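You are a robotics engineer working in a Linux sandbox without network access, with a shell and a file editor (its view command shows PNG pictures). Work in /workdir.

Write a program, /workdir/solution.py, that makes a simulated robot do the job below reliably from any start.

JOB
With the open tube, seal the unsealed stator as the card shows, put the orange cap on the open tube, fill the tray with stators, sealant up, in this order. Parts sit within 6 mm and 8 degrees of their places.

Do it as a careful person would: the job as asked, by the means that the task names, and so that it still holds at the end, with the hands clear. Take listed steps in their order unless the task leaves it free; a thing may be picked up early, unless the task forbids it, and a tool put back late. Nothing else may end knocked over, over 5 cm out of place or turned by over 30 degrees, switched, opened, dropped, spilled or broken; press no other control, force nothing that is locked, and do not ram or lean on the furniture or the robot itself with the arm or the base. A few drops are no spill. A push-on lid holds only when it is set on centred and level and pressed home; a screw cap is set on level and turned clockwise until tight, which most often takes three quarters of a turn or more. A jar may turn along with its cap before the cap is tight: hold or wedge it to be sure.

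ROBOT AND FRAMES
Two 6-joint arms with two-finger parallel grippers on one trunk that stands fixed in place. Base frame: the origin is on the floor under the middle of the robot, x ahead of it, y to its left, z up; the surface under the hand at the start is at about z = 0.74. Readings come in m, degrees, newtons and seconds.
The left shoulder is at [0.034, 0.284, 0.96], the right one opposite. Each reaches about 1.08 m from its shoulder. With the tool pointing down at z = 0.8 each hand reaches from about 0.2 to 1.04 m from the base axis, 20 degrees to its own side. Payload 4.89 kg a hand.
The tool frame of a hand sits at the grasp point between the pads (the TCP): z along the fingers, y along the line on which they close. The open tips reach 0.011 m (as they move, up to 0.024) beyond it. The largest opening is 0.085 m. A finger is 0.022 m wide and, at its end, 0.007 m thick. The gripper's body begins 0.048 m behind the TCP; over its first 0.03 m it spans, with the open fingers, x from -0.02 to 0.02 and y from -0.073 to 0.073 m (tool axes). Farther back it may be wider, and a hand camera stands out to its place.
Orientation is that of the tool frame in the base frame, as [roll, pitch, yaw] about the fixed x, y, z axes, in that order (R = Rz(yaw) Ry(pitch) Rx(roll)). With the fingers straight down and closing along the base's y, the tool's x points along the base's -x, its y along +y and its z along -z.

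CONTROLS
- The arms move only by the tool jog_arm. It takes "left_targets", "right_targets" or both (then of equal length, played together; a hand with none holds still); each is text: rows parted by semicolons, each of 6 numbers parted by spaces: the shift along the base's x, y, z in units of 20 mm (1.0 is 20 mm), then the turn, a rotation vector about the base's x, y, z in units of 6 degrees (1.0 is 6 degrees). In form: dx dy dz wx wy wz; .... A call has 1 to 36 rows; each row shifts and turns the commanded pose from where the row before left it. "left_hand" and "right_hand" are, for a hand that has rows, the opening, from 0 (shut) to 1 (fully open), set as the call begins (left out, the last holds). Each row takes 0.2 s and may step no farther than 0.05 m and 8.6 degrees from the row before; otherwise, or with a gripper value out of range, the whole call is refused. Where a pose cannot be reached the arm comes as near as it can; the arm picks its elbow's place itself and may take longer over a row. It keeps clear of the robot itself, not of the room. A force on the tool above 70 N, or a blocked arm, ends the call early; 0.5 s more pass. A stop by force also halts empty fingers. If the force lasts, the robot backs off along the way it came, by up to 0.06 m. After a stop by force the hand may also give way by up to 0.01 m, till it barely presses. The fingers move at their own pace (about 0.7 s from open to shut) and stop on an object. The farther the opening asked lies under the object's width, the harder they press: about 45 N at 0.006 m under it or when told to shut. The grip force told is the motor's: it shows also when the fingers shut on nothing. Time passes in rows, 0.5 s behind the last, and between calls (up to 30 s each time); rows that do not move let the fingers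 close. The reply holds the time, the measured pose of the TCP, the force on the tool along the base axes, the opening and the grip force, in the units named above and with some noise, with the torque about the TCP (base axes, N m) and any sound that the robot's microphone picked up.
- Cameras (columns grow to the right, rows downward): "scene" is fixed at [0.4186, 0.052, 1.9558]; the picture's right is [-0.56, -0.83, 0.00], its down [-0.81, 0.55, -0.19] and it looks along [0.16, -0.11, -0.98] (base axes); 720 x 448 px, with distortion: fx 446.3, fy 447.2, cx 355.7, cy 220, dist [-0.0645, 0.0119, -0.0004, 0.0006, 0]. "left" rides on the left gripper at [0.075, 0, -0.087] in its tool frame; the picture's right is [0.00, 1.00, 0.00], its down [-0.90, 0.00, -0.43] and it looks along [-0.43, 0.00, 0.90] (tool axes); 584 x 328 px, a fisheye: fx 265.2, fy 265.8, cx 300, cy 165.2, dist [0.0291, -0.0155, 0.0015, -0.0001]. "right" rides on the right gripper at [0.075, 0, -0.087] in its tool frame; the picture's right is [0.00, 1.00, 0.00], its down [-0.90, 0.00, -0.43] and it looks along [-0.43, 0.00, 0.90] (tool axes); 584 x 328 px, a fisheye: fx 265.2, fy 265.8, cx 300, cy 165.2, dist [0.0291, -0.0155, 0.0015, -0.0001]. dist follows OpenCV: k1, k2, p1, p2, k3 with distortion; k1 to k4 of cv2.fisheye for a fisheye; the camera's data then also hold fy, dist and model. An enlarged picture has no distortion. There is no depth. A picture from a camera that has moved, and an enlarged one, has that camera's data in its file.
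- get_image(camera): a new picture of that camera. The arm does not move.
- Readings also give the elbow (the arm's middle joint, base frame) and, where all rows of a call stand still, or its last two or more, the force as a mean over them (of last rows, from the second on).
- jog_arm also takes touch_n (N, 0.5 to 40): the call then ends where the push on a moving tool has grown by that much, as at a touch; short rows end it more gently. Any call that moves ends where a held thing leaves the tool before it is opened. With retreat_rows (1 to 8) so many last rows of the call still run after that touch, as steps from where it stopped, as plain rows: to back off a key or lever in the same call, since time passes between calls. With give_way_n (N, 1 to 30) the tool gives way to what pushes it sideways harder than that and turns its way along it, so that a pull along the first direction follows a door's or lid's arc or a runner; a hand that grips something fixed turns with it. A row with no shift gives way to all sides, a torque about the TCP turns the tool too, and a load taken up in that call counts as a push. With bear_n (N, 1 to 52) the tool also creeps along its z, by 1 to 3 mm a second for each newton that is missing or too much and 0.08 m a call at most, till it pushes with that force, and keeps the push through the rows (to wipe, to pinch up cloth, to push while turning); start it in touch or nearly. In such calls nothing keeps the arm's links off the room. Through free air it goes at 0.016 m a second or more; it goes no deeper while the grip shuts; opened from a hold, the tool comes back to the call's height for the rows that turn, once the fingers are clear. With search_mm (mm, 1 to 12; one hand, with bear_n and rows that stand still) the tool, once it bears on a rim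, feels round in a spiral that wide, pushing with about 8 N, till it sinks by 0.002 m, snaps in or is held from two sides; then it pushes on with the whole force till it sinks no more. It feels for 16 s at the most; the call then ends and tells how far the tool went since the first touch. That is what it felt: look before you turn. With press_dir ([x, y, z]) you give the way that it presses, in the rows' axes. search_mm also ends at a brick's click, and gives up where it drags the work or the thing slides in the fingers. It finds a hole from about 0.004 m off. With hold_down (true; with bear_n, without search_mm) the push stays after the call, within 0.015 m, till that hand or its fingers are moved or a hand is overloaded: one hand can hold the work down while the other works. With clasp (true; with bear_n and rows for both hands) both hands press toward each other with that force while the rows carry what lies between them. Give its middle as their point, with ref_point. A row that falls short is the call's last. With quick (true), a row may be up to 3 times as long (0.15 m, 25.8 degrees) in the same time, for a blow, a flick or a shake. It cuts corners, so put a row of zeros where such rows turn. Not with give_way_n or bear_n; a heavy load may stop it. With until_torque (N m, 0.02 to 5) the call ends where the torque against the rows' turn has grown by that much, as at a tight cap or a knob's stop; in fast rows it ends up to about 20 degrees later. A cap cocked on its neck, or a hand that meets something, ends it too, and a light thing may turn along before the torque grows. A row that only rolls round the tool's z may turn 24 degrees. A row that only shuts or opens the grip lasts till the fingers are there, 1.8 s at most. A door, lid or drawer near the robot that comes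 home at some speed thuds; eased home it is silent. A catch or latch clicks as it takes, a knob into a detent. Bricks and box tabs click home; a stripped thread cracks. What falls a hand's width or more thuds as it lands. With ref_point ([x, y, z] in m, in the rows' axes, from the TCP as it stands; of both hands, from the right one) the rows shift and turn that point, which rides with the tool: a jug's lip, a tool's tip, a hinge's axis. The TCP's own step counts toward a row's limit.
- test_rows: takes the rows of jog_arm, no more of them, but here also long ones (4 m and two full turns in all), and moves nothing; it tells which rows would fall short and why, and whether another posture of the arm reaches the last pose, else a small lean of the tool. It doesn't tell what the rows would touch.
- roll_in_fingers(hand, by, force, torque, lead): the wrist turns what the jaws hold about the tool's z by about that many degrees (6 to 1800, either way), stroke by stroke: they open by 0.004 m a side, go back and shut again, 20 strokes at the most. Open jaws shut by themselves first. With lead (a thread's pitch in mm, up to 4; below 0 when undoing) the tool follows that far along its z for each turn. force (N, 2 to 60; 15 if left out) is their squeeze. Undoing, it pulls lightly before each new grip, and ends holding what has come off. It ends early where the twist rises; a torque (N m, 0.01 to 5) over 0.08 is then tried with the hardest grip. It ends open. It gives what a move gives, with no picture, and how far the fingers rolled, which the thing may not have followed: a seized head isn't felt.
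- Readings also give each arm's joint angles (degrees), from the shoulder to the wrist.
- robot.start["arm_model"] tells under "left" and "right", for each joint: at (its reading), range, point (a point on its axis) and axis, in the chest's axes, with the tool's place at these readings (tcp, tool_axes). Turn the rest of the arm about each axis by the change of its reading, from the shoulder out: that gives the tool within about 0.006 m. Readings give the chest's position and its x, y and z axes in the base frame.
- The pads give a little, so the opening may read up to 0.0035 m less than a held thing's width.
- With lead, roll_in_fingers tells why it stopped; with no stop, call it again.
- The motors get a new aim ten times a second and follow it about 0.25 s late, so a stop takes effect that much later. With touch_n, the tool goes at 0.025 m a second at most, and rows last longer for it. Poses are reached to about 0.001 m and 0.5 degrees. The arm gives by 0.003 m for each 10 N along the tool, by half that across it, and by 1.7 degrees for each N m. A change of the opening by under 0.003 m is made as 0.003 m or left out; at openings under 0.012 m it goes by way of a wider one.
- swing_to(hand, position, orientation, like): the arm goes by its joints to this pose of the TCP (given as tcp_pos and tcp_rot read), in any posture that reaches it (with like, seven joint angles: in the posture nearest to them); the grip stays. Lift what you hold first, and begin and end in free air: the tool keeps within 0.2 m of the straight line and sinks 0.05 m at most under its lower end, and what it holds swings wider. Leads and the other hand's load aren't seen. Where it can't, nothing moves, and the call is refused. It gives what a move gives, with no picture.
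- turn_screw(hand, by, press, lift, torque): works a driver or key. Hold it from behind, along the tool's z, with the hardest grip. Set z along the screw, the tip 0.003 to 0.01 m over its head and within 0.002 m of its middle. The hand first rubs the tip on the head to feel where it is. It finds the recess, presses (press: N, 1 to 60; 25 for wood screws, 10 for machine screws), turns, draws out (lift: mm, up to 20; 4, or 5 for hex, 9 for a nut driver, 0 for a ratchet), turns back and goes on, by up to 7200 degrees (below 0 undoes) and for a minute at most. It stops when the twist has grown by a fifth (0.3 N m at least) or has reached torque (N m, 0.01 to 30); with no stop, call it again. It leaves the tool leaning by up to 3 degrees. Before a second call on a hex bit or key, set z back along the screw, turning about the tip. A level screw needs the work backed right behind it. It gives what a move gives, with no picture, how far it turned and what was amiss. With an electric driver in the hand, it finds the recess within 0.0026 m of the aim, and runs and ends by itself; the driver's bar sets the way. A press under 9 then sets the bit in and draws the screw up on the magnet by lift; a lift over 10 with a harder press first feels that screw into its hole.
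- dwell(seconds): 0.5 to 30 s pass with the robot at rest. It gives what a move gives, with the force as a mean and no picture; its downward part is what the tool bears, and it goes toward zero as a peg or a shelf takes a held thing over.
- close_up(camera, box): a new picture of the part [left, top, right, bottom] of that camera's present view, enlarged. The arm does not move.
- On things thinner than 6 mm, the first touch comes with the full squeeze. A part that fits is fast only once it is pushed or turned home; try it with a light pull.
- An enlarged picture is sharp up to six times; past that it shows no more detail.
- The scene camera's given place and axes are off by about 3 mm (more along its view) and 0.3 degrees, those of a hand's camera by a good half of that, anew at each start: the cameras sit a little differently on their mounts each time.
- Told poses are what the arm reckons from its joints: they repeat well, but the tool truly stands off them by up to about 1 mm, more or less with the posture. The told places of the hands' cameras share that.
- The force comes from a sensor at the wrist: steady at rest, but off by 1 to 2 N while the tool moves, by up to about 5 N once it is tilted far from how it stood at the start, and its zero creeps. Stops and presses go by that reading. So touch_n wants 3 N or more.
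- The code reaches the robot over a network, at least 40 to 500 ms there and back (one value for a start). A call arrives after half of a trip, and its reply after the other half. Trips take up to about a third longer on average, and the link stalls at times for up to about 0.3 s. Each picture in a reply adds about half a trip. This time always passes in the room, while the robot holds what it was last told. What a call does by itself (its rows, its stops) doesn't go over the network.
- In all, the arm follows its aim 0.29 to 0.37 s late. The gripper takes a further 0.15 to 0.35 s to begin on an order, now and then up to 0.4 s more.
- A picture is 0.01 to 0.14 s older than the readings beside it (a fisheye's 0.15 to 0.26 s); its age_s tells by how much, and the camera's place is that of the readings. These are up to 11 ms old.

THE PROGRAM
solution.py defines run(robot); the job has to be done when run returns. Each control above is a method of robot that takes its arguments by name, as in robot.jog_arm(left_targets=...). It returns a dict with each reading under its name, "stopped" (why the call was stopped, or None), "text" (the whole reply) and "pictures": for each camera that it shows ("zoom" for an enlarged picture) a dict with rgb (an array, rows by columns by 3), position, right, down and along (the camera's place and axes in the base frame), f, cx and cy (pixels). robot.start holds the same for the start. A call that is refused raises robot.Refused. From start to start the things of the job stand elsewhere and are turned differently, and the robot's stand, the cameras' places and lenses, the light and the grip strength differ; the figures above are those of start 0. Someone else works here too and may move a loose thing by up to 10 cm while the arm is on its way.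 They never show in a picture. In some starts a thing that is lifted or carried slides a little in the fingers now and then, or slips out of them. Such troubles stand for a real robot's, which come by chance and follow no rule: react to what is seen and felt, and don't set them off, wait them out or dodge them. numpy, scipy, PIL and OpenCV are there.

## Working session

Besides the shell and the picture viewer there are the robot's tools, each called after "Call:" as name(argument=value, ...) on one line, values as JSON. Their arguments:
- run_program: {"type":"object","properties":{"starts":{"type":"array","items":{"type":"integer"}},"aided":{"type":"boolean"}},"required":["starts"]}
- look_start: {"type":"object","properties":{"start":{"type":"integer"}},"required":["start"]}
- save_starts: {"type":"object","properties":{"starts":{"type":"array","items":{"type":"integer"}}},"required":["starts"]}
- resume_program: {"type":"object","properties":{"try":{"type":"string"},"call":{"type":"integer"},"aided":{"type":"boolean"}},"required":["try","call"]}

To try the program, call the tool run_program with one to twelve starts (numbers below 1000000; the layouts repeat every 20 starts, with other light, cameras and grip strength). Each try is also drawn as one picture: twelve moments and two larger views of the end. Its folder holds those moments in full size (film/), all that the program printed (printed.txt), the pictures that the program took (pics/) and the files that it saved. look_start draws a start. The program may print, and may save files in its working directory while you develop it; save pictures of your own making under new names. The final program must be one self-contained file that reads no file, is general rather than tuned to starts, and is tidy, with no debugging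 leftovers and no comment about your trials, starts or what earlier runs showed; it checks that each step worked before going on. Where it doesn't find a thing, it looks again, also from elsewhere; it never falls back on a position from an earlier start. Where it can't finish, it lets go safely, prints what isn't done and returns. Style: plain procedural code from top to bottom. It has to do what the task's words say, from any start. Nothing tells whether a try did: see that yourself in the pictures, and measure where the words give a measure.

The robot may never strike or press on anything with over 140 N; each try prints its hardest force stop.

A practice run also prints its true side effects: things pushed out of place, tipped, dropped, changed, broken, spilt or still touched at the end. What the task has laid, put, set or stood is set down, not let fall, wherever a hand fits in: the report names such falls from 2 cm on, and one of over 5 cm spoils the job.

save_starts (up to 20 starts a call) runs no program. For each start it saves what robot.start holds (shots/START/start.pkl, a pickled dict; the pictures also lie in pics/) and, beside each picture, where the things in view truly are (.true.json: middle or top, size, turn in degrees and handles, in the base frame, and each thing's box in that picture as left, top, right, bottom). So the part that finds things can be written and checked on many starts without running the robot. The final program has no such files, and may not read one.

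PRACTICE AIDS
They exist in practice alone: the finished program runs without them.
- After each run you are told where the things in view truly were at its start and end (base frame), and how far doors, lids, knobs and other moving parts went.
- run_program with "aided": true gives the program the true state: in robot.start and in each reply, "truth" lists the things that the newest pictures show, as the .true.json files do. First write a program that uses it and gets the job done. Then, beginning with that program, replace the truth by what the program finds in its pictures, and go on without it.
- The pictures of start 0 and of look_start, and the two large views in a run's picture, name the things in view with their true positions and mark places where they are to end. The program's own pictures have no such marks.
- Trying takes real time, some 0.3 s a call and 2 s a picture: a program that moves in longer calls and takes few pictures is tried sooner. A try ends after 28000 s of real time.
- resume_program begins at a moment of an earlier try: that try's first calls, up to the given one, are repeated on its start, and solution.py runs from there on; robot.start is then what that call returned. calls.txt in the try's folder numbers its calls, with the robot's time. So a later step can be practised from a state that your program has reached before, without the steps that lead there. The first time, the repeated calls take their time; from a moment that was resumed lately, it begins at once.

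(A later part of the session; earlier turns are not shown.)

```bash
cd /workdir; cat dev/parts/p3a.py dev/parts/p3b.py
```

```text
# Getting to know the place

def get_bearings(robot):
    """Note how the cameras sit on the hands, and find the wall, the tray and the row of things before it."""
    world.robot, world.readings = robot, robot.start
    world.lens, world.mount_error, world.seated = {}, {}, set()
    for hand in BASES:
        view, (tcp, axes) = develop(robot.start["pictures"][hand]), tool(hand)
        world.lens[hand] = dict(view, position=(view["position"] - tcp) @ axes, axes=axes.T @ view["axes"])
        world.mount_error[hand] = np.zeros(3)
    world.wall, clearness = spot_wall(develop(robot.start["pictures"]["right"]))
    for tilt in (-10, -25):
        if clearness < 0.05:
            move("right", tool("right")[0] + 0.04 * UP, 0, tilt)
            world.wall, clearness = spot_wall(photo("right"))
    if clearness < 0.05:
        raise RuntimeError("the end of the bench was not found")
    world.tray = np.r_[(tool("left")[0] + tool("right")[0]) / 2 + [0.1, 0, 0], 0, 0, 0]
    park("left")
    see_tray("right")


def see_tray(hand):
    """Find where the tray stands now; give the wide view."""
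    side = 1 if hand == "left" else -1
    for shift in ((-0.08, 0.1), (-0.08, 0.1), (0, 0), (-0.16, 0.04), (0.06, 0.16), (-0.1, -0.1)):
        guess = world.tray
        view = look_down(hand, guess[:2] + np.multiply(shift, [1, side]), -12)
        pose, score = fit_tray(view, guess)
        if score > 0.27:
            world.tray = pose
            if apart(pose, guess) < 0.06:
                return view
    raise RuntimeError("the tray was not found")


def on_tray(place, margin):
    return np.all(np.abs((place - world.tray[:3]) @ frame(world.tray))[:2] < TRAY[:2] + margin)


def strain(hand, place, yaw, tilt):
    """How ill a stance suits a place: by the arm's reach and twist, the wall, and the card behind the tray."""
    wrist = place - WRIST * attitude(yaw, tilt)[:, 2]
    twist = abs(yaw - bearing(wrist[:2] - BASES[hand]))
    excess = [apart(wrist, BASES[hand]) - 0.88, -3 * wall_margin(hand, place, yaw, tilt),
              wrist[0] - world.tray[0] - 0.16, (twist - 135) / 500, (tilt - 20) / 200]
    return 1000 * np.maximum(excess, 0).sum() + abs(tilt) + tilt / 10 + twist / 30


def pocket_stance(hand, pocket, tilt):
    """Strain, yaw and lowest TCP height for a pocket; fingers go deeper where they lie toward other pockets."""
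    options = []
    for turn in (-90, 0, 90):
        roomy = abs(POCKETS[pocket, 0 if turn else 1]) < 0.1
        yaw, height = world.tray[3] + turn, TABLE + (0.0365 if roomy else 0.0435) + 0.00017 * abs(tilt)
        options.append((strain(hand, placed(world.tray, POCKETS)[pocket], yaw, tilt) + 5 * (not roomy), yaw, height))
    return min(options)


def plan_grasp(hand, pose, others=(), pocket=None):
    """Yaw and tilt for taking a stator, and the tilt at which the hand will then hold it level."""
    normal = frame(pose)[:, 2] if lean(pose) > 8 else UP
    yaws = (bearing(normal), bearing(-normal)) if lean(pose) > 8 else range(-135, 136, 15)
    skews = {skew: abs(skew) if pocket is None else pocket_stance(hand, pocket, skew)[0] for skew in range(-33, 25, 3)}
    options = []
    for yaw in yaws:
        square = np.degrees(np.arctan2(-normal @ heading(yaw), normal[2]))
        bother = abs(yaw - stance(hand)[0]) / 20
        for finger in hub(pose) + np.outer([-0.047, 0.047], heading(yaw + 90)):
            bother += sum(2000 * max(0, 0.058 - apart(finger, other)) for other in others)
            bother += 10 * sum(on_tray(finger, margin) for margin in (0.005, 0.012, 0.02))
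        options += [(strain(hand, hub(pose), yaw, square + skew) + cost + bother, yaw, square + skew, skew)
                    for skew, cost in skews.items()]
    return min(options)[1:]


def inspect(hand, place, others=(), pocket=None):
    """Hover over a stator and look closely; give its pose and the picture, or None for a pose."""
    pose = np.r_[at_height(place, TABLE), 0, 0, 0]
    for _ in range(3):
        yaw, tilt, _ = plan_grasp(hand, pose, others, pocket)
        move(hand, hub(pose) - 0.11 * attitude(yaw, tilt)[:, 2], yaw, tilt, OPEN)
        view, guess = photo(hand, hub(pose), 0.075), pose
        pose, score = sight_stator(view, guess, 0.03)
        if score > 0.42 and apart(hub(pose), hub(guess)) < 0.02 and apart(pose[4:], guess[4:]) < 10:
            return pose, view
        if score < 0.23:
            break
    return None, view


def find_stator(guess, wanted):
    """With the right hand, the pose of the stator nearest to a guess whose close picture is as wanted."""
    tried = []
    for view in outlooks("right", guess):
        places = [place for place, score in spot_stators(view) if score > 0.45 and apart(place, guess) < 0.25]
        for place in sorted(places, key=lambda place: apart(place, guess)):
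            if all(apart(place, other) > 0.02 for other in tried):
                pose, close = inspect("right", place)
                if pose is not None and wanted(close, pose):
                    return pose
                if pose is not None:
                    tried.append(pose)
    raise RuntimeError("the unsealed stator was not found")


def calibrate(hand, pose):
    """Correct a camera's place on its hand by three looks at a stator on the bench; tell whether they agree."""
    equations, targets = [], []
    for yaw in (-90, 0, 90):
        move(hand, hub(pose) + 0.11 * UP, yaw, 0)
        view = photo(hand, hub(pose), 0.05)
        found, score = free_fit(view, fit_stator(view, at_height(pose, TABLE), 0.01)[0])
        if score < 0.5:
            return False
        equations.append(np.hstack([tool(hand)[1], -np.eye(3)[:, :2]]))
        targets.append((TABLE + 0.021) * UP - hub(found))
    equations, targets = np.vstack(equations), np.concatenate(targets)
    solution = np.linalg.lstsq(equations, targets, rcond=None)[0]
    if np.abs(equations @ solution - targets).max() > 0.002:
        return False
    world.mount_error[hand] += solution[:3]
    pose[:2] = solution[3:]
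    return True


def find_unsealed():
    """Find the stator with bare joints, and calibrate both cameras on it."""
    pose, waiting = world.tray - [0.28, 0, 0, 0, 0, 0], ["right", "left"]
    for _ in range(4):
        pose = find_stator(pose, lambda view, found: bare_joints(view, found) >= 3)
        if "right" in waiting and calibrate("right", pose):
            waiting.remove("right")
        park("right")
        if "right" not in waiting and calibrate("left", pose):
            return pose
        park("left")
    raise RuntimeError("the cameras could not be calibrated")


# The tube

def tail_yaw(pose):
    return bearing(pose[3:])


def waist(pose):
    return pose[:3] + WAIST * pose[3:]


def nozzle():
    """The pose of the tube in the left hand: its tip, and the way to its tail."""
    tcp, axes = tool("left")
    return np.r_[tcp + axes @ world.held[:3], axes @ world.held[3:]]


def note_nozzle(pose):
    tcp, axes = tool("left")
    world.held = np.r_[(pose[:3] - tcp) @ axes, unit(pose[3:]) @ axes]


def point_nozzle(tip, yaw, elevation, **how):
    """Take the held tube's tip to a place, with its tail toward yaw and its nozzle raised by the elevation."""
    tilt = np.degrees(np.arctan2(-world.held[3], -world.held[5])) - 90 - elevation
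    return move("left", tip - attitude(yaw, tilt) @ world.held[:3], yaw, tilt, **how) and holds("left")


def watch(place):
    """Aim the right camera at a place from the side."""
    move("right", place + 0.233 * (UP - heading(130)) - attitude(130, 20) @ MOUNT, 130, 20)


def glance(guess):
    """The nozzle's pose at a guess's height and the volume of its bead, by the left camera; or two Nones."""
    view = photo("left", guess[:3] + 0.018 * guess[3:], 0.032)
    seeds = scatter(guess, [0.008, 0.008, 0, 0.1, 0.1, 0], 3000)
    pose, score = fit([view], nozzle_model, seeds, [0.001, 0.001, 0, 0.01, 0.01, 0], 0.001, 0.0002)
    return (pose, sight_bead(view, pose)[1]) if score > 0.33 else (None, None)


def see_nozzle(shift=0.0):
    """Measure the held nozzle with both cameras, the right one's place mended by a shift; give the pictures or None."""
    guess = nozzle()
    views = [photo(hand, guess[:3] + 0.018 * guess[3:], 0.035) for hand in BASES]
    views[1]["position"] += shift
    seeds = scatter(guess, [0.008, 0.008, 0.008, 0.15, 0.15, 0.15], 10000)
    pose, score = fit(views, nozzle_model, seeds, [0.001, 0.001, 0.001, 0.02, 0.02, 0.02], 0.002, 0.0002, 600)
    if score < 0.33:
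        return None
    note_nozzle(pose)
    return views


def see_bead(shift):
    """Take the bead's middle as the held tube's tip; give its volume and the run from there to the neck."""
    views = see_nozzle(shift)
    if views is None:
        return 0, None
    (near, volume), (far, _) = (sight_bead(view, nozzle()) for view in views)
    left, right = (view["position"] for view in views)
    depths = np.linalg.lstsq(np.column_stack([near - left, right - far]), right - left, rcond=None)[0]
    middle = left + depths[0] * (near - left)
    if np.linalg.norm(middle - nozzle()[:3]) > 0.004:
        return 0, None
    note_nozzle(np.r_[middle, nozzle()[3:]])
    return volume, neck_run(views[0], nozzle())


def square_grasp(pose, run, side):
    """TCP, yaw and tilt that hold a tube so far from its tip; side is -1 for a hand turned the other way round."""
    yaw, tilt = bearing(side * pose[3:]), side * np.degrees(np.arcsin(pose[5]))
    return pose[:3] + run * pose[3:] - 0.0165 * attitude(yaw, tilt)[:, 2], yaw, tilt


def easy_side(pose):
    return 1 if abs(tail_yaw(pose)) < 110 else -1


def find_tube():
    """The pose of the tube, from two places close above it."""
    park("right")
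    for view in outlooks("left", waist(world.tube)):
        tried = []
        for pose, score in spot_tubes(view, world.tube):
            if score > 0.42 and len(tried) < 3 and all(apart(pose, other) > 0.02 for other in tried):
                tried.append(pose)
                yaw, views = bearing(easy_side(pose) * pose[3:]), []
                for shift in np.outer([-0.04, 0.04], heading(yaw + 90)):
                    move("left", at_height(waist(pose) + shift, TABLE + 0.18), yaw, 0, 0.042)
                    views.append(photo("left", waist(pose), 0.11))
                pose, score = fit_tube(views, pose)
                if score > 0.43:
                    return pose
    raise RuntimeError("the tube was not found")


def fetch_tube(pose):
    """Take the tube from wherever it has fallen, by its neck or else its body, and lay it where it was at first."""
    world.tube = pose
    for run, opening in ((NECK, 0.019), (WAIST, 0.037)):
        (tcp, *taken), (home, *laid) = (square_grasp(tube, run, easy_side(pose)) for tube in (pose, world.tube_home))
        height = max(TABLE + 0.075, tcp[2] + 0.04)
        if move("left", at_height(tcp, height), *taken, opening):
            lower("left", tcp)
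        if np.linalg.norm(tool("left")[0] - tcp) < 0.004:
            held = grip("left", 0.009) if run == NECK else lift_tube()
            if held and rise("left", height) and move("left", at_height(home, height), *laid):
                lower("left", home, 3)
                world.tube = world.tube_home
            grip("left", opening)
            break
        rise("left", height)
    rise("left", TABLE + 0.12)


def locate_tube(hemmed):
    """The pose of the tube lying free at its place; it is fetched there first if it is not."""
    for _ in range(8):
        pose = find_tube()
        if world.tube_home is None:
            world.tube_home = lying(pose, tail_yaw(pose))
            world.tube_home[0] -= max(0, waist(pose)[0] - (world.tray[0] - TRAY[0] - 0.05))
        astray = apart(waist(pose), waist(world.tube_home)) > 0.02 or pose[3:] @ world.tube_home[3:] < 0.98
        if not (hemmed or astray or waist(pose)[2] > TABLE + 0.016):
            return pose
        fetch_tube(pose)
        hemmed = False
    raise RuntimeError("the tube could not be fetched")


def straddle_tube(tilt):
    """Bring the open left fingers around the lying tube's body at this tilt; give the volume of its bead."""
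    bumps = 0
    for _ in range(12):
        close = bumps < 2 and np.linalg.norm(tool("left")[0] - waist(world.tube)) < 0.03
        pose, volume = glance(world.tube) if close else (None, None)
        if pose is None:
            grip("left", 0.042)
            pose, bumps = locate_tube(bumps == 2), 0
        yaw = tail_yaw(pose)
        world.tube = lying(pose, yaw)
        depth, lift = 0.0145 + max(0, tilt) / 1e4, max(0, -tilt) / 1.2e4
        tcp = waist(world.tube) - depth * attitude(yaw, tilt)[:, 2] + lift * UP
        if volume is None:
            move("left", tcp + 0.04 * UP, yaw, tilt)
        elif np.linalg.norm(tool("left")[0] - tcp) < 0.0025 and np.allclose(stance("left"), (yaw, tilt), atol=3):
            note_nozzle(world.tube)
            return volume
        move("left", tcp, yaw, tilt, step=0.005, touch_n=4)
        bumps += tool("left")[0][2] > tcp[2] + 0.0025
    raise RuntimeError("the tube could not be reached")


def close_on_tube(wanted, least=0.0024):
    """Close on the tube with about the wanted force; give the force felt, and learn how far the tube gives.

    The jaws would dent it on their way to an opening just under its width, so they are always asked for less.
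    """
    opening = world.girth - max(0.001 + wanted * world.give, least)
    grip("left", opening)
    force = reading("left", "gripper_force")
    if 2.5 < force < 25:
        world.girth = reading("left", "width")
        world.give = 0.3 * world.give + 0.7 * (world.girth - opening - 0.001) / force
    else:
        world.girth = max(world.girth - 0.001, 0.027)
    return force


def lift_tube():
    """Lift the straddled tube in a grip too light to make it flow; tell whether it is held."""
    for attempt in range(10):
        if 5 < close_on_tube(7, 0.0024 - 0.0001 * min(attempt, 3)) < 9.3 + 0.15 * attempt:
            return rise("left", tool("left")[0][2] + 0.03) and holds("left")
        grip("left", 0.036)
    return False


def lay_tube():
    """Lay the tube, if it is still held, where it was at first, and open the fingers."""
    tip, yaw = world.tube_home[:3], tail_yaw(world.tube_home)
    if holds("left") and point_nozzle(tip + 0.03 * UP, yaw, 6):
        point_nozzle(tip, yaw, 6, step=0.004, touch_n=3)
    world.tube = lying(nozzle(), tail_yaw(nozzle()))
    grip("left", 0.042)


# Sealing

def draw_bead():
    """Squeeze the lying tube in pulses until a bead for one joint hangs at its tip."""
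    volume = straddle_tube(-40)
    for _ in range(12):
        if volume > BEAD:
            return
        force = close_on_tube(world.firmness + (1.3 * BEAD - volume) / FLOW)
        grip("left", 0.036)
        before, volume = volume, straddle_tube(-40)
        firmness = force - (volume - before) / FLOW
        if force < 25 and (volume - before > 4 or firmness > world.firmness):
            world.firmness = np.clip((world.firmness + firmness) / 2, 7, 15)
    raise RuntimeError("no sealant comes out")


def touch_joint(aim):
    """Bring the bead right over its aim, lower it straight down, let it run off, and draw the nozzle back."""
    for _ in range(5):
        miss = aim + 0.007 * UP - nozzle()[:3]
        if np.linalg.norm(miss * [1, 1, 0.3]) > 0.0004:
            jog("left", [row(miss * [0.7, 0.7, 1])])
    for height in (0.002, 0.0007, 0.0):
        jog("left", [row(min(aim[2] + height - nozzle()[2], 0) * UP / 3)] * 3)
    pause(2)
    point_nozzle(aim + 0.016 * UP, *DABBING)


def dab(stator, witnessed, aim):
    """Set the held tube's bead on a joint; tell whether it is there, or give None if the stator has moved."""
    station = at_height(stator[:3] + 0.055 * heading(90), TABLE + 0.04)
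    volume, neck = see_bead((stator - witnessed)[:3]) if point_nozzle(station, *DABBING) else (0, None)
    if volume < 0.7 * BEAD or not point_nozzle(aim + 0.016 * UP, *DABBING):
        return False
    found, score = flat_fit(photo("right", hub(stator), 0.045), witnessed)
    moved = score < 0.3 or apart(found, witnessed) > 0.001 or abs(wrap(found[3] - witnessed[3])) > 3
    before = photo("left", aim + 0.025 * UP, 0.045)
    if moved or abs(neck_run(before, nozzle()) - neck) > 0.9:
        point_nozzle(station, *DABBING)
        return None if moved else False
    touch_joint(aim)
    after = photo("left", aim + 0.025 * UP, 0.045)
    steady = holds("left") and abs(neck_run(after, nozzle()) - neck) < 2
    shows = change(before, after, aim) > 0.45
    left_over = glance(nozzle())[1] if point_nozzle(station, *DABBING) else None
    return shows if left_over is None else volume - left_over > 0.65 * BEAD and (shows or steady)


def seal_joints(stator, bare):
    """Put a bead on each joint in the list and strike it off; stop early if the stator has moved."""
    watched = hub(stator)
    watch(watched)
    move("left", hub(stator) + 0.039 * heading(DABBING[0]) + 0.098 * UP, DABBING[0], 22)
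    sightings = [flat_fit(photo(hand, hub(stator), 0.045), stator) for hand in BASES]
    (stator, _), (witnessed, _) = sightings
    misses = 0
    while bare and misses < 4 and min(score for _, score in sightings) > 0.3:
        draw_bead()
        watch(watched)
        aim = placed(stator, polar(*bare[0]))[0] - LANDING - 0.0004 * misses * UP
        sealed = lift_tube() and dab(stator, witnessed, aim)
        lay_tube()
        if sealed is None:
            return
        misses = 0 if sealed else misses + 1
        if sealed:
            bare.pop(0)


def seal_stator():
    world.stator = find_unsealed()
    world.tube, world.tube_home = lying(world.stator[:3] + [0, 0.1, 0], 90), None
    world.girth, world.give, world.firmness = 0.0293, 0.00017, 10.3
    bare = list(JOINTS)
    for _ in range(8):
        seal_joints(world.stator, bare)
        park("left")
        if not bare:
            return
        world.stator = find_stator(world.stator, lambda view, found: True)
    raise RuntimeError(f"{len(bare)} joints are still bare")
```

```bash
cd /workdir; cat dev/parts/p3c.py dev/trace.py; grep -n "take_stator\|seat_stator\|check_pocket\|next_stator\|inspect\|next_pocket" runs/070_start124/log.txt | tail -70 | cut -c1-260
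```

```text
# Capping

def find_cap():
    """The middle of the cap on the bench, and the way from there to its mouth."""
    for view in outlooks("right", world.cap):
        for points in spot_caps(view, world.cap, 0.4)[:2]:
            place = points.mean(0)
            for _ in range(3):
                move("right", at_height(place, TABLE + 0.22) - attitude(0, -15) @ MOUNT, 0, -15, 0.04)
                found = spot_caps(photo("right", place, 0.06), place, 0.05)
                if not found:
                    break
                before, place = place, found[0].mean(0)
                if apart(before, place) < 0.015:
                    spans, ways = np.linalg.eigh(np.cov(found[0].T))
                    runs = (found[0] - place) @ ways[:, 2]
                    if spans[2] < 4 * spans[1]:
                        return place, -UP
                    return place, -np.sign(np.mean(runs ** 3)) * ways[:, 2]
    raise RuntimeError("the cap was not found")


def take_cap():
    """Take the cap with the right hand; give the yaw and tilt that hold its mouth down, and the mouth's place."""
    for _ in range(5):
        world.cap, mouthward = find_cap()
        if mouthward[2] < -0.5:
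            yaw, tilt, upright = 90, 0, 0
            tcp, mouth = at_height(world.cap, TABLE + 0.035), at_height(world.cap, TABLE)
        else:
            yaw, tilt, upright = bearing(-mouthward), -35, 55
            mouth = at_height(world.cap + 0.0175 * mouthward, TABLE + 0.007)
            tcp = at_height(mouth - 0.026 * mouthward, TABLE + 0.012) - 0.017 * attitude(yaw, tilt)[:, 2]
        if move("right", tcp + 0.035 * UP, yaw, tilt) and lower("right", tcp):
            grip("right", 0.006)
            tcp, axes = tool("right")
            if holds("right") and reading("right", "width") < 0.016 and rise("right", tcp[2] + 0.045):
                return 90, upright, (mouth - tcp) @ axes
        grip("right", 0.04)
    raise RuntimeError("the cap could not be taken")


def fit_cap(views, mouth):
    seeds = scatter(np.r_[mouth, UP], [0.006, 0.006, 0.008, 0.2, 0.2, 0], 8000)
    return fit(views, cap_model, seeds, [0.001, 0.001, 0.001, 0.02, 0.02, 0], 0.002, 0.0003)


def cap_depth():
    """How far down the upright nozzle the cap's mouth lies, or None if the cap is not on it."""
    pose = nozzle()
    view = photo("left", pose[:3] + 0.025 * pose[3:], 0.04)
    depths = np.arange(0.01, 0.05, 0.0001)
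    scores = likeness([view], cap_model, np.array([np.r_[pose[:3] + depth * pose[3:], -pose[3:]] for depth in depths]),
                      0.0005)
    return depths[np.argmax(scores)] if scores.max() > 0.25 else None


def stand_tube():
    """Hold the tube upright, its tail all but on the bench so that the grip stays light; tell whether it is so."""
    straddle_tube(10)
    top = at_height(world.tube_home[:3] + 0.085 * world.tube_home[3:], TABLE + 0.175)
    if not (lift_tube() and rise("left", TABLE + 0.09) and point_nozzle(top + 0.015 * UP, 60, 90)):
        return False
    watch(top - 0.01 * UP)
    if see_nozzle() is None:
        return False
    point_nozzle(top, 60, 90, step=0.003, touch_n=3)
    return holds("left") and see_nozzle() is not None


def carry_cap(route, offset, yaw, tilt):
    """Take the held cap's mouth, at this offset from the TCP, through these places; tell whether it got there."""
    return all(move("right", place - offset, yaw, tilt) and holds("right") for place in route)


def slip_cap_on():
    """Measure the held cap beside the upright nozzle and slide it on; if it won't go, put it back."""
    yaw, tilt, mouth = take_cap()
    offset, tip = attitude(yaw, tilt) @ mouth, nozzle()[:3]
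    approach = [at_height(tip - [0, 0.1, 0], TABLE + 0.05), tip - [0, 0.1, 0.025], tip - [0, 0.03, 0.025]]
    crossing = [approach[-1], tip + [0, -0.03, 0.012], tip + 0.012 * UP]
    beside = carry_cap(approach, offset, yaw, tilt)
    for _ in range(3):
        if not (beside and holds("left")):
            break
        tcp = tool("right")[0]
        pose, score = fit_cap([photo(hand, tcp + offset + 0.015 * UP, 0.03) for hand in BASES], tcp + offset)
        if score < 0.25:
            break
        offset = pose[:3] - tcp
        if carry_cap(crossing[1:], offset, yaw, tilt):
            lower("right", tip + 0.034 * nozzle()[3:] - offset, 3)
            if (tool("right")[0] + offset)[2] < tip[2] - 0.02:
                grip("right", 0.035)
                rise("right", tip[2] + 0.05)
                return
        beside = carry_cap(crossing[::-1], offset, yaw, tilt)
    if holds("right") and carry_cap([*approach[1::-1], at_height(world.cap, TABLE + 0.03)], offset, yaw, tilt):
        lower("right", at_height(world.cap, TABLE - 0.003) - offset)
    grip("right", 0.035)


def press_cap():
    """Press on the cap with shut fingertips while the bench backs the tube; tell whether it clicked."""
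    contact = nozzle()[:3] + 0.028 * UP
    move("right", contact + 0.022 * UP, 90, 0)
    grip("right", 0)
    lower("right", contact - 0.006 * UP)
    for _ in range(14):
        clicked = "snap" in world.readings["text"]
        if clicked or reading("right", "wrist_force")[2] > 48:
            break
        jog("right", [row(-0.001 * UP)] * 2)
    rise("right", contact[2] + 0.04)
    return clicked


def put_tube_back():
    park("right")
    if holds("left"):
        rise("left", tool("left")[0][2] + 0.02)
        lay_tube()


def cap_tube():
    world.cap, standing = world.stator[:3] - [0, 0.13, 0], False
    for _ in range(10):
        if not (standing and holds("left")):
            put_tube_back()
            standing = stand_tube()
        elif cap_depth() is None:
            slip_cap_on()
        elif press_cap():
            put_tube_back()
            park("left")
            return
    raise RuntimeError("the cap did not click home")


# ---- dev trace
import time as _time, functools as _ft, traceback as _tb
np.set_printoptions(precision=4, suppress=True, linewidth=200, legacy='1.25')
_L = []; _N = [0, 0]
def _fmt(x):
    if isinstance(x, dict): return 'view'
    if isinstance(x, (tuple, list)): return '(' + ','.join(_fmt(v) for v in x[:6]) + ')'
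    if isinstance(x, (float, np.floating)): return '%.4g' % x
    if callable(x): return x.__name__
    if isinstance(x, np.ndarray) and x.size > 8: return 'arr'
    return str(x)
def _log(s): _L.append('%6.1f #%d %s%s' % (world.readings['clock'] if hasattr(world, 'readings') else 0, _N[1], ' ' * _N[0], s))
def _wrapf(name, enter=False):
    f = globals()[name]
    @_ft.wraps(f)
    def g(*a, **k):
        if enter: _log('> %s %s' % (name, _fmt(a))); _N[0] += 1
        try: r = f(*a, **k)
        finally:
            if enter: _N[0] -= 1
        if name == 'fit':
            if a[1] is not blot_model and not (a[1] is stator_model and a[4] == 0.003): _log('fit %s %s' % (a[1].__name__, _fmt(r)))
        elif name == 'move':
            h = a[0]; e = (tool(h)[0] - a[1]) * 1000
            _log('move %s %s %s err %s F%s w%.4f g%.1f%s' % (h[0], a[1].round(4), np.round(stance(h)), e.round(1), reading(h, 'wrist_force'), reading(h, 'width'), reading(h, 'gripper_force'), '' if r else ' FAIL'))
        elif name == 'grip':
            h = a[0]; _log('grip %s %.4f w%.4f g%.1f' % (h[0], a[1], reading(h, 'width'), reading(h, 'gripper_force')))
        elif name == 'jog':
            e = [l[:110] for l in world.readings['text'].split('\n') if not l.startswith(('left', 'right', 'chest', 'clock', 'hardest', 'stops so'))]
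            if e: _log('NOTE %s' % e)
        else: _log('< %s %s' % (name, _fmt(r)))
        return r
    globals()[name] = g
for _n in 'fit move grip jog plan_grasp bare_joints sight_bead neck_run spot_wall cap_depth pocket_of close_on_tube change'.split(): _wrapf(_n)
for _n in 'see_tray inspect find_stator calibrate find_tube locate_tube fetch_tube lift_tube lay_tube see_nozzle see_bead draw_bead dab touch_joint seal_joints find_cap take_cap stand_tube slip_cap_on press_cap next_stator take_stator seat_stator fill_with seal_stator cap_tube fill_tray'.split(): _wrapf(_n, True)
class _Count:
    def __init__(s, r): s.r = r
    def __getattr__(s, n):
        f = getattr(s.r, n)
        if n in ('start', 'Refused'): return f
        def g(*a, **k):
            _N[1] += 1; return f(*a, **k)
        return g
_run = run
def run(robot):
    try: _run(_Count(robot))
    except BaseException: _L.append(_tb.format_exc()); raise
    finally:
        _log('mount %s' % getattr(world, 'mount_error', None)); open('log.txt', 'w').write('\n'.join(_L) + '\n')
816: 715.0 #431   < seat_stator None
817: 715.0 #431   > next_stator (left,())
822: 719.9 #433   < next_stator ([0.7133 0.3846 0.74  ],([ 0.4137 -0.3722  0.74  ],[0.5684 0.451  0.74  ],[ 0.5574 -0.4001  0.74  ],[ 0.5573 -0.4003  0.74  ],[ 0.7502 -0.4349  0.74  ]))
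823: 719.9 #433   > inspect (left,[0.7133 0.3846 0.74  ],([ 0.4137 -0.3722  0.74  ],[0.5684 0.451  0.74  ],[ 0.5574 -0.4001  0.74  ],[ 0.5573 -0.4003  0.74  ],[ 0.7502 -0.4349  0.74  ]),3)
828: 724.4 #435   < inspect ([  0.7116   0.3867   0.74   183.6802   0.       0.    ],view)
831: 724.4 #435   > take_stator (left,[  0.7116   0.3867   0.74   183.6802   0.       0.    ],0,0)
836: 732.3 #439   < take_stator True
837: 732.3 #439   > seat_stator (left,([0.    0.    0.009],[ 0.9979 -0.0642 -0.    ]),3,0)
847: 743.3 #446   < seat_stator None
848: 743.3 #446   > next_stator (left,())
853: 746.8 #448   < next_stator ([0.5674 0.4505 0.74  ],([ 0.4141 -0.3716  0.74  ],[ 0.5578 -0.3971  0.74  ],[ 0.5573 -0.3971  0.74  ],[ 0.7504 -0.4346  0.74  ]))
854: 746.8 #448   > inspect (left,[0.5674 0.4505 0.74  ],([ 0.4141 -0.3716  0.74  ],[ 0.5578 -0.3971  0.74  ],[ 0.5573 -0.3971  0.74  ],[ 0.7504 -0.4346  0.74  ]),2)
859: 751.6 #450   < inspect ([  0.5673   0.4577   0.74   -71.6514   0.       0.    ],view)
862: 751.6 #450   > take_stator (left,[  0.5673   0.4577   0.74   -71.6514   0.       0.    ],0,0)
867: 760.1 #454   < take_stator True
868: 760.1 #454   > seat_stator (left,([0.    0.    0.009],[-0.3148 -0.9492  0.    ]),2,0)
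878: 772.0 #461   < seat_stator None
879: 772.0 #461   > next_stator (left,())
885: 779.2 #465   < next_stator ([0.7505 0.2099 0.74  ],([0.3842 0.3622 0.74  ],[0.3844 0.3622 0.74  ],[ 0.4078 -0.1329  0.74  ]))
886: 779.2 #465   > inspect (left,[0.7505 0.2099 0.74  ],([0.3842 0.3622 0.74  ],[0.3844 0.3622 0.74  ],[ 0.4078 -0.1329  0.74  ]),6)
891: 782.7 #467   < inspect ([  0.754    0.2118   0.74   118.4716   0.       0.    ],view)
894: 782.7 #467   > take_stator (left,[  0.754    0.2118   0.74   118.4716   0.       0.    ],-15,0)
899: 791.4 #471   < take_stator True
900: 791.4 #471   > seat_stator (left,([0.    0.    0.009],[ 0.688   0.7257 -0.    ]),6,0)
910: 802.1 #478   < seat_stator None
911: 802.1 #478   > next_stator (left,())
917: 808.9 #482   < next_stator ([0.3842 0.3619 0.74  ],([ 0.4082 -0.1327  0.74  ]))
918: 808.9 #482   > inspect (left,[0.3842 0.3619 0.74  ],([ 0.4082 -0.1327  0.74  ]),10)
923: 812.1 #484   < inspect ([  0.384    0.3657   0.74   -64.8818   0.       0.    ],view)
926: 812.1 #484   > take_stator (left,[  0.384    0.3657   0.74   -64.8818   0.       0.    ],0,0)
931: 820.5 #488   < take_stator True
932: 820.5 #488   > seat_stator (left,([0.    0.    0.009],[-0.4245 -0.9054  0.    ]),10,0)
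942: 832.8 #495   < seat_stator None
943: 832.8 #495   > next_stator (left,())
951: 846.9 #503   < next_stator (None,())
955: 851.8 #504   > next_stator (right,())
960: 855.0 #506   < next_stator ([ 0.559  -0.3985  0.74  ],([ 0.42   -0.3741  0.74  ],[ 0.4651 -0.5396  0.74  ],[ 0.6324 -0.5477  0.74  ],[ 0.7529 -0.4344  0.74  ]))
961: 855.0 #506   > inspect (right,[ 0.559  -0.3985  0.74  ],([ 0.42   -0.3741  0.74  ],[ 0.4651 -0.5396  0.74  ],[ 0.6324 -0.5477  0.74  ],[ 0.7529 -0.4344  0.74  ]),8)
966: 858.6 #508   < inspect ([ 0.5572 -0.3961  0.74   44.123   0.      0.    ],view)
969: 858.6 #508   > take_stator (right,[ 0.5572 -0.3961  0.74   44.123   0.      0.    ],0,0)
974: 867.1 #512   < take_stator True
975: 867.1 #512   > seat_stator (right,([0.    0.    0.009],[-0.7178  0.6962  0.    ]),8,0)
985: 877.0 #519   < seat_stator None
986: 877.0 #519   > next_stator (right,())
991: 880.5 #521   < next_stator ([ 0.7532 -0.4335  0.74  ],([ 0.4207 -0.3743  0.74  ],[ 0.4653 -0.5392  0.74  ],[ 0.6322 -0.548   0.74  ]))
992: 880.5 #521   > inspect (right,[ 0.7532 -0.4335  0.74  ],([ 0.4207 -0.3743  0.74  ],[ 0.4653 -0.5392  0.74  ],[ 0.6322 -0.548   0.74  ]),4)
997: 884.5 #523   < inspect ([  0.7523  -0.4316   0.74   132.9927   0.       0.    ],view)
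1000: 884.5 #523   > take_stator (right,[  0.7523  -0.4316   0.74   132.9927   0.       0.    ],0,0)
1005: 892.2 #527   < take_stator True
1006: 892.2 #527   > seat_stator (right,([0.    0.    0.009],[ 0.6819  0.7314 -0.    ]),4,0)
1016: 903.3 #534   < seat_stator None
1017: 903.3 #534   > next_stator (right,())
1022: 908.2 #536   < next_stator ([ 0.4204 -0.3742  0.74  ],([ 0.4653 -0.5398  0.74  ],[ 0.6326 -0.549   0.74  ]))
1023: 908.2 #536   > inspect (right,[ 0.4204 -0.3742  0.74  ],([ 0.4653 -0.5398  0.74  ],[ 0.6326 -0.549   0.74  ]),9)
1028: 912.1 #538   < inspect ([ 0.4156 -0.3724  0.74   90.5222  0.      0.    ],view)
1031: 912.1 #538   > take_stator (right,[ 0.4156 -0.3724  0.74   90.5222  0.      0.    ],0,0)
1036: 920.5 #542   < take_stator True
1037: 920.5 #542   > seat_stator (right,([0.    0.    0.009],[ 0.0091  1.     -0.    ]),9,0)
1040: 923.5 #543   < seat_stator None
1042: 924.6 #544   > next_stator (right,())
1048: 928.6 #547   < next_stator ([ 0.6631 -0.2467  0.74  ],([ 0.4653 -0.54    0.74  ],[ 0.6323 -0.5476  0.74  ],[ 0.7813 -0.2535  0.74  ]))
1049: 928.6 #547   > inspect (right,[ 0.6631 -0.2467  0.74  ],([ 0.4653 -0.54    0.74  ],[ 0.6323 -0.5476  0.74  ],[ 0.7813 -0.2535  0.74  ]),8)
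1054: 932.0 #549   < inspect ([   0.6612   -0.2472    0.74   -135.3367    0.        0.    ],view)
1057: 932.0 #549   > next_stator (right,([ 0.6631 -0.2467  0.74  ]))
1062: 935.4 #551   < next_stator ([ 0.6892 -0.2113  0.74  ],([ 0.4655 -0.5401  0.74  ],[ 0.6321 -0.5479  0.74  ],[ 0.7808 -0.2543  0.74  ]))
1063: 935.4 #551   > inspect (right,[ 0.6892 -0.2113  0.74  ],([ 0.4655 -0.5401  0.74  ],[ 0.6321 -0.5479  0.74  ],[ 0.7808 -0.2543  0.74  ]),8)
1074: 942.0 #555   < inspect ([  0.6845  -0.2032   0.7711  95.548    5.2502 -13.412 ],view)
1077: 942.0 #555   > take_stator (right,[  0.6845  -0.2032   0.7711  95.548    5.2502 -13.412 ],21.38,5.403)
1082: 951.2 #559   < take_stator True
1083: 951.2 #559   > seat_stator (right,([0.    0.    0.009],[-0.2694  0.9621 -0.0427]),8,-9)
```

```bash
cd /workdir; sed -n 1028,1130p runs/070_start124/log.txt | cut -c1-240; grep -c "press_cap True" runs/070_start1*/log.txt
```

```text
 912.1 #538   < inspect ([ 0.4156 -0.3724  0.74   90.5222  0.      0.    ],view)
 912.1 #538   < pocket_of None
 912.1 #538   < plan_grasp (0,0,0)
 912.1 #538   > take_stator (right,[ 0.4156 -0.3724  0.74   90.5222  0.      0.    ],0,0)
 914.8 #539    move r [ 0.4156 -0.3724  0.798 ] [-0.  0.] err [ 0.2 -0.4  0.1] F[-0.2 -0.4  0.1] w0.0833 g0.2
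 917.1 #540    move r [ 0.4156 -0.3724  0.77  ] [-0.  0.] err [0.7 0.2 0.3] F[-0.1 -0.3  0.3] w0.0833 g0.2
 919.0 #541    grip r 0.0720 w0.0796 g21.7
 920.5 #542    move r [ 0.4163 -0.3722  0.817 ] [-0.  0.] err [-0.7  0.2 -1.1] F[-0.1 -0.3 -2.4] w0.0796 g21.4
 920.5 #542   < take_stator True
 920.5 #542   > seat_stator (right,([0.    0.    0.009],[ 0.0091  1.     -0.    ]),9,0)
 923.5 #543    NOTE ['stopped in row 12 (right hand): the held thing left the tool; the commanded pose is now the measured one']
 923.5 #543    move r [ 0.7802 -0.138   0.817 ] [-0. -0.] err [-55.  -35.    0.1] F[ 0.2 -0.6  0.4] w0.0720 g0.0 FAIL
 923.5 #543   < seat_stator None
 924.6 #544   grip r 0.0850 w0.0852 g0.0
 924.6 #544   > next_stator (right,())
 924.6 #544    > see_tray (right)
 926.1 #545     move r [ 0.725  -0.1732  0.86  ] [-0. -0.] err [-0.1 -0.2  0.2] F[ 0.  -1.  -0.4] w0.0852 g0.0
 928.6 #546     move r [ 0.6357 -0.1827  1.0693] [ -0. -12.] err [0.  0.4 0.4] F[ 0.5 -0.6  0. ] w0.0848 g0.0
 928.6 #547     fit tray_model ([ 0.6599 -0.0824  0.74   -0.0889  0.      0.    ],0.4273)
 928.6 #547    < see_tray view
 928.6 #547   < next_stator ([ 0.6631 -0.2467  0.74  ],([ 0.4653 -0.54    0.74  ],[ 0.6323 -0.5476  0.74  ],[ 0.7813 -0.2535  0.74  ]))
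 928.6 #547   > inspect (right,[ 0.6631 -0.2467  0.74  ],([ 0.4653 -0.54    0.74  ],[ 0.6323 -0.5476  0.74  ],[ 0.7813 -0.2535  0.74  ]),8)
 928.6 #547    < plan_grasp (0,0,0)
 932.0 #548    move r [ 0.6631 -0.2467  0.871 ] [-0.  0.] err [ 0.2 -0.3 -0.7] F[0.2 0.  0.2] w0.0848 g0.2
 932.0 #549    fit stator_model ([   0.6612   -0.2472    0.74   -135.3367    0.        0.    ],0.4852)
 932.0 #549    fit stator_model ([   0.6613   -0.2472    0.7401 -135.3757    0.1535   -0.3136],0.4853)
 932.0 #549   < inspect ([   0.6612   -0.2472    0.74   -135.3367    0.        0.    ],view)
 932.0 #549   < pocket_of 4
 932.0 #549   < pocket_of 4
 932.0 #549   > next_stator (right,([ 0.6631 -0.2467  0.74  ]))
 932.0 #549    > see_tray (right)
 935.4 #550     move r [ 0.6352 -0.1824  1.0693] [  0. -12.] err [ 0.3 -0.3 -0.1] F[ 0.3 -0.4 -0.2] w0.0848 g0.0
 935.4 #551     fit tray_model ([ 0.6605 -0.0822  0.74   -0.0528  0.      0.    ],0.4178)
 935.4 #551    < see_tray view
 935.4 #551   < next_stator ([ 0.6892 -0.2113  0.74  ],([ 0.4655 -0.5401  0.74  ],[ 0.6321 -0.5479  0.74  ],[ 0.7808 -0.2543  0.74  ]))
 935.4 #551   > inspect (right,[ 0.6892 -0.2113  0.74  ],([ 0.4655 -0.5401  0.74  ],[ 0.6321 -0.5479  0.74  ],[ 0.7808 -0.2543  0.74  ]),8)
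 935.4 #551    < plan_grasp (0,0,0)
 938.4 #552    move r [ 0.6892 -0.2113  0.871 ] [0. 0.] err [-0.1  0.2 -0.1] F[-0.1  0.3  0. ] w0.0848 g0.0
 938.4 #553    fit stator_model ([ 0.6867 -0.2017  0.74   95.0898  0.      0.    ],0.2532)
 938.4 #553    fit stator_model ([ 0.6862 -0.2039  0.7419 94.6888 -5.4509 -0.7778],0.2854)
 938.4 #553    fit stator_model ([  0.6863  -0.2042   0.7707  95.5823   3.3041 -17.1874],0.5543)
 938.4 #553    < plan_grasp (10.88,8.502,-9)
 942.0 #554    move r [ 0.6641 -0.2084  0.8996] [11.  9.] err [-0.6 -0.3  0.1] F[ 0.  -0.4 -0.3] w0.0848 g0.1
 942.0 #555    fit stator_model ([ 0.6866 -0.1985  0.74   90.714   0.      0.    ],0.2212)
 942.0 #555    fit stator_model ([ 0.6856 -0.1992  0.7376 91.0628  5.8483  5.363 ],0.2896)
 942.0 #555    fit stator_model ([  0.6845  -0.2032   0.7711  95.548    5.2502 -13.412 ],0.5317)
 942.0 #555   < inspect ([  0.6845  -0.2032   0.7711  95.548    5.2502 -13.412 ],view)
 942.0 #555   < pocket_of None
 942.0 #555   < plan_grasp (21.38,5.403,-9)
 942.0 #555   > take_stator (right,[  0.6845  -0.2032   0.7711  95.548    5.2502 -13.412 ],21.38,5.403)
 945.6 #556    move r [ 0.6764 -0.2064  0.8282] [21.  5.] err [ 0.5 -0.4  0.4] F[-0.2 -0.3 -0.1] w0.0848 g0.0
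 947.9 #557    move r [ 0.6789 -0.2054  0.8004] [21.  5.] err [0.3 0.5 0.1] F[-0.1 -0.1  0. ] w0.0848 g0.1
 949.9 #558    grip r 0.0720 w0.0792 g21.5
 951.2 #559    move r [ 0.6792 -0.2052  0.835 ] [21.  5.] err [-1.   0.1 -0.6] F[-0.4 -0.1 -2.5] w0.0792 g21.1
 951.2 #559   < take_stator True
 951.2 #559   > seat_stator (right,([0.    0.    0.009],[-0.2694  0.9621 -0.0427]),8,-9)
 953.1 #560    move r [ 0.7817 -0.2473  0.8344] [ 0. -9.] err [ 0.5 -0.3 -0.4] F[ 0.2 -0.3 -1.9] w0.0792 g21.4
 953.1 #561    fit stator_model ([ 0.7797 -0.2473  0.8057 74.5008 -0.1393  0.4634],0.5877)
 955.0 #562    move r [ 0.7828 -0.2476  0.8093] [ 0. -9.] err [ 0.2 -0.   0.7] F[ 0.1  0.  -2. ] w0.0792 g22.0
 956.6 #563    NOTE ['stopped in row 5 (right hand): the force on the tool changed by as much as was asked; the commanded pose now l']
 956.6 #563    move r [ 0.7828 -0.2476  0.785 ] [ 0. -9.] err [-0.5 -0.3 10.2] F[ 0.5 -0.2 -1.8] w0.0792 g22.1 FAIL
 956.6 #563    > see_tray (right)
 958.1 #564     move r [ 0.7823 -0.2479  0.86  ] [ 0. -9.] err [0.3 0.8 0.3] F[ 0.3 -0.6 -2.4] w0.0792 g21.2
 960.8 #565     move r [ 0.6357 -0.1822  1.0693] [  0. -12.] err [ 0.1 -0.6 -0.4] F[ 0.3 -0.7 -2.5] w0.0792 g21.6
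 960.8 #566     fit tray_model ([ 0.6601 -0.0813  0.74    0.2206  0.      0.    ],0.3523)
 960.8 #566    < see_tray view
 963.3 #567    move r [ 0.783  -0.2462  1.0689] [ 0. -9.] err [0.2 0.5 0. ] F[ 0.3 -0.5 -2.1] w0.0792 g21.2
 963.3 #568    fit stator_model ([ 0.7807 -0.246   1.0404 74.5001 -1.2024  0.3112],0.5733)
 966.6 #569    move r [ 0.7832 -0.2456  0.8095] [ 0. -9.] err [-0.4 -0.3 -0.1] F[ 0.5 -0.6 -1.8] w0.0792 g21.2
 968.2 #570    NOTE ['stopped in row 5 (right hand): the force on the tool changed by as much as was asked; the commanded pose now l']
 968.2 #570    move r [ 0.7832 -0.2456  0.785 ] [ 0. -9.] err [ 0.1 -0.3  9.9] F[ 0.1 -0.2 -1.4] w0.0792 g21.6 FAIL
 968.2 #570    > see_tray (right)
 969.8 #571     move r [ 0.7833 -0.2459  0.86  ] [ 0. -9.] err [ 0.  -0.1  0. ] F[ 0.4 -0.5 -2.3] w0.0792 g21.3
 972.5 #572     move r [ 0.6353 -0.1813  1.0693] [  0. -12.] err [-0.7  0.2  0.4] F[ 0.5 -0.3 -2.5] w0.0792 g21.3
 972.5 #573     fit tray_model ([ 0.6603 -0.0815  0.74    0.1316  0.      0.    ],0.3627)
 972.5 #573    < see_tray view
 975.0 #574    move r [ 0.7831 -0.2464  1.0697] [ 0. -9.] err [ 0.5 -0.1 -0.5] F[ 0.1 -0.4 -2.1] w0.0792 g21.4
 975.0 #575    fit stator_model ([ 0.7815 -0.2465  1.0403 74.438  -0.8002 -0.3143],0.5743)
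 978.3 #576    move r [ 0.7828 -0.2462  0.8099] [ 0. -9.] err [-0.4  0.1 -0.1] F[ 0.4 -0.7 -2. ] w0.0792 g21.5
 979.9 #577    NOTE ['stopped in row 5 (right hand): the force on the tool changed by as much as was asked; the commanded pose now l']
 979.9 #577    move r [ 0.7828 -0.2462  0.785 ] [ 0. -9.] err [ 0.8 -0.   9.4] F[ 0.1 -0.2 -1.3] w0.0792 g21.5 FAIL
 979.9 #577    > see_tray (right)
 981.4 #578     move r [ 0.7836 -0.2462  0.86  ] [ 0. -9.] err [-0.5  0.   0.5] F[ 0.1 -0.4 -2.4] w0.0792 g21.9
 984.1 #579     move r [ 0.6356 -0.1815  1.0693] [  0. -12.] err [ 0.  -0.2 -0.1] F[ 0.5 -0.4 -2.4] w0.0792 g21.7
 984.1 #580     fit tray_model ([ 0.6605 -0.0808  0.74    0.6649  0.      0.    ],0.3559)
 984.1 #580    < see_tray view
 986.6 #581    move r [ 0.7846 -0.2446  1.0692] [ 1. -9.] err [ 0.5 -0.3 -0.3] F[-0.2 -0.2 -2.3] w0.0792 g21.6
 986.6 #582    fit stator_model ([ 0.7829 -0.2445  1.0403 75.4395 -0.1304 -0.4085],0.5761)
 989.9 #583    move r [ 0.7846 -0.2447  0.8096] [ 1. -9.] err [-0.7  0.3  0.3] F[ 0.4 -0.4 -2.5] w0.0792 g21.4
 991.5 #584    NOTE ['stopped in row 5 (right hand): the force on the tool changed by as much as was asked; the commanded pose now l']
 991.5 #584    move r [ 0.7846 -0.2447  0.785 ] [ 1. -9.] err [0.3 0.  9.2] F[ 0.4 -0.6 -1.9] w0.0792 g21.6 FAIL
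 991.5 #584    > see_tray (right)
 993.0 #585     move r [ 0.7849 -0.2447  0.86  ] [ 1. -9.] err [-0.3 -0.2  0.2] F[ 0.3 -0.5 -2.4] w0.0792 g20.9
 995.8 #586     move r [ 0.6358 -0.1808  1.0693] [  0. -12.] err [-0.2 -0.2 -0.3] F[ 0.5 -0.5 -2.5] w0.0785 g19.7
 995.8 #587     fit tray_model ([ 0.6602 -0.0814  0.74    0.1051  0.      0.    ],0.3572)
 995.8 #587    < see_tray view
1008.8 #589 NOTE ['stopped in row 20 (right hand): the force on the tool changed by as much as was asked; the commanded pose now ']
1008.8 #589 move r [ 0.6356 -0.181   0.765 ] [  0. -12.] err [ 0.1  0.2 38.6] F[ 0.7 -0.5 -1.2] w0.0785 g18.5 FAIL
1010.1 #590 grip r 0.0850 w0.0852 g0.1
1011.6 #591 move r [ 0.6357 -0.1808  0.87  ] [  0. -12.] err [-0.6  0.1 -0.7] F[ 0.3 -0.5 -0.3] w0.0852 g0.0
1015.1 #592 move r [ 0.42   -0.4282  1.08  ] [ 0. -0.] err [0.4 0.6 0.3] F[ 0.5  0.  -0.1] w0.0852 g0.0
1016.4 #593 move l [0.42 0.5  1.08] [0. 0.] err [-0.5 -0.1  0.8] F[-0.2 -0.2  0.1] w0.0833 g0.1
1016.4 #593 mount {'left': array([ 0.0007, -0.0004, -0.0007]), 'right': array([-0.0013,  0.0014,  0.001 ])}
runs/070_start124/log.txt:1
runs/070_start125/log.txt:1
runs/070_start126/log.txt:1
runs/070_start127/log.txt:1
runs/070_start128/log.txt:1
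runs/070_start129/log.txt:1
runs/070_start130/log.txt:1
runs/070_start131/log.txt:1
```

```bash
cd /workdir; for f in runs/0[4-7]*/log.txt; do n=$(grep -c "> seat_stator" $f); if [ $n -gt 0 ]; then b=$(awk '/> seat_stator/{s=1} /< seat_stator/{s=0} s&&/> see_tray/{c++} END{print c+0}' $f); l=$(awk '/> take_stator/{s=1} /< seat_stator/{s=0} /> next_stator/{s=0} s&&/held thing left/{c++} END{print c+0}' $f); t=$(grep -c "take_stator False" $f); echo "$(dirname $f | cut -c6-) seats $n blocked $b slips $l takefail $t"; fi; done | column -c 200; cat /tmp/ed2.py
```

```text
P='/workdir/dev/parts/'
def S(f,a,b):
    s=open(P+f).read(); assert s.count(a)==1,(f,a,s.count(a)); open(P+f,'w').write(s.replace(a,b))
def B(f,a,z,b):
    s=open(P+f).read(); i=s.index(a); j=s.index(z,i) if z else len(s); open(P+f,'w').write(s[:i]+b+s[j:])bash: column: command not found
```

```bash
cd /workdir; for f in runs/0[2-7]*/log.txt; do n=$(grep -c "> seat_stator" $f); if [ $n -gt 0 ]; then b=$(awk '/> seat_stator/{s=1} /< seat_stator/{s=0} s&&/> see_tray/{c++} END{print c+0}' $f); l=$(awk '/> take_stator/{s=1} /< seat_stator/{s=0} /> next_stator/{s=0} s&&/held thing left/{c++} END{print c+0}' $f); t=$(grep -c "take_stator False" $f); echo "$(dirname $f | cut -c6-) n$n b$b s$l t$t"; fi; done | paste - - - - 
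```

```text
030_start2 n11 b0 s0 t3	041_start0 n12 b0 s0 t0	041_start1 n12 b0 s0 t0	041_start4 n13 b0 s1 t0
041_start5 n12 b0 s0 t1	041_start6 n12 b0 s1 t0	041_start7 n12 b0 s0 t0	043_start108 n10 b0 s1 t1
043_start110 n12 b0 s0 t0	043_start112 n12 b0 s0 t0	043_start113 n12 b0 s0 t0	043_start114 n12 b0 s0 t0
050_start116 n12 b0 s0 t0	050_start117 n13 b0 s1 t0	050_start118 n12 b0 s0 t1	050_start119 n12 b0 s0 t0
050_start120 n12 b0 s0 t1	050_start121 n12 b0 s0 t0	050_start123 n13 b0 s2 t1	070_start124 n11 b4 s2 t0
070_start125 n12 b0 s0 t1	070_start126 n12 b0 s1 t2	070_start127 n12 b0 s0 t1	070_start128 n12 b0 s1 t2
070_start129 n12 b0 s0 t1	070_start130 n12 b0 s0 t0	070_start131 n13 b0 s1 t0	
```

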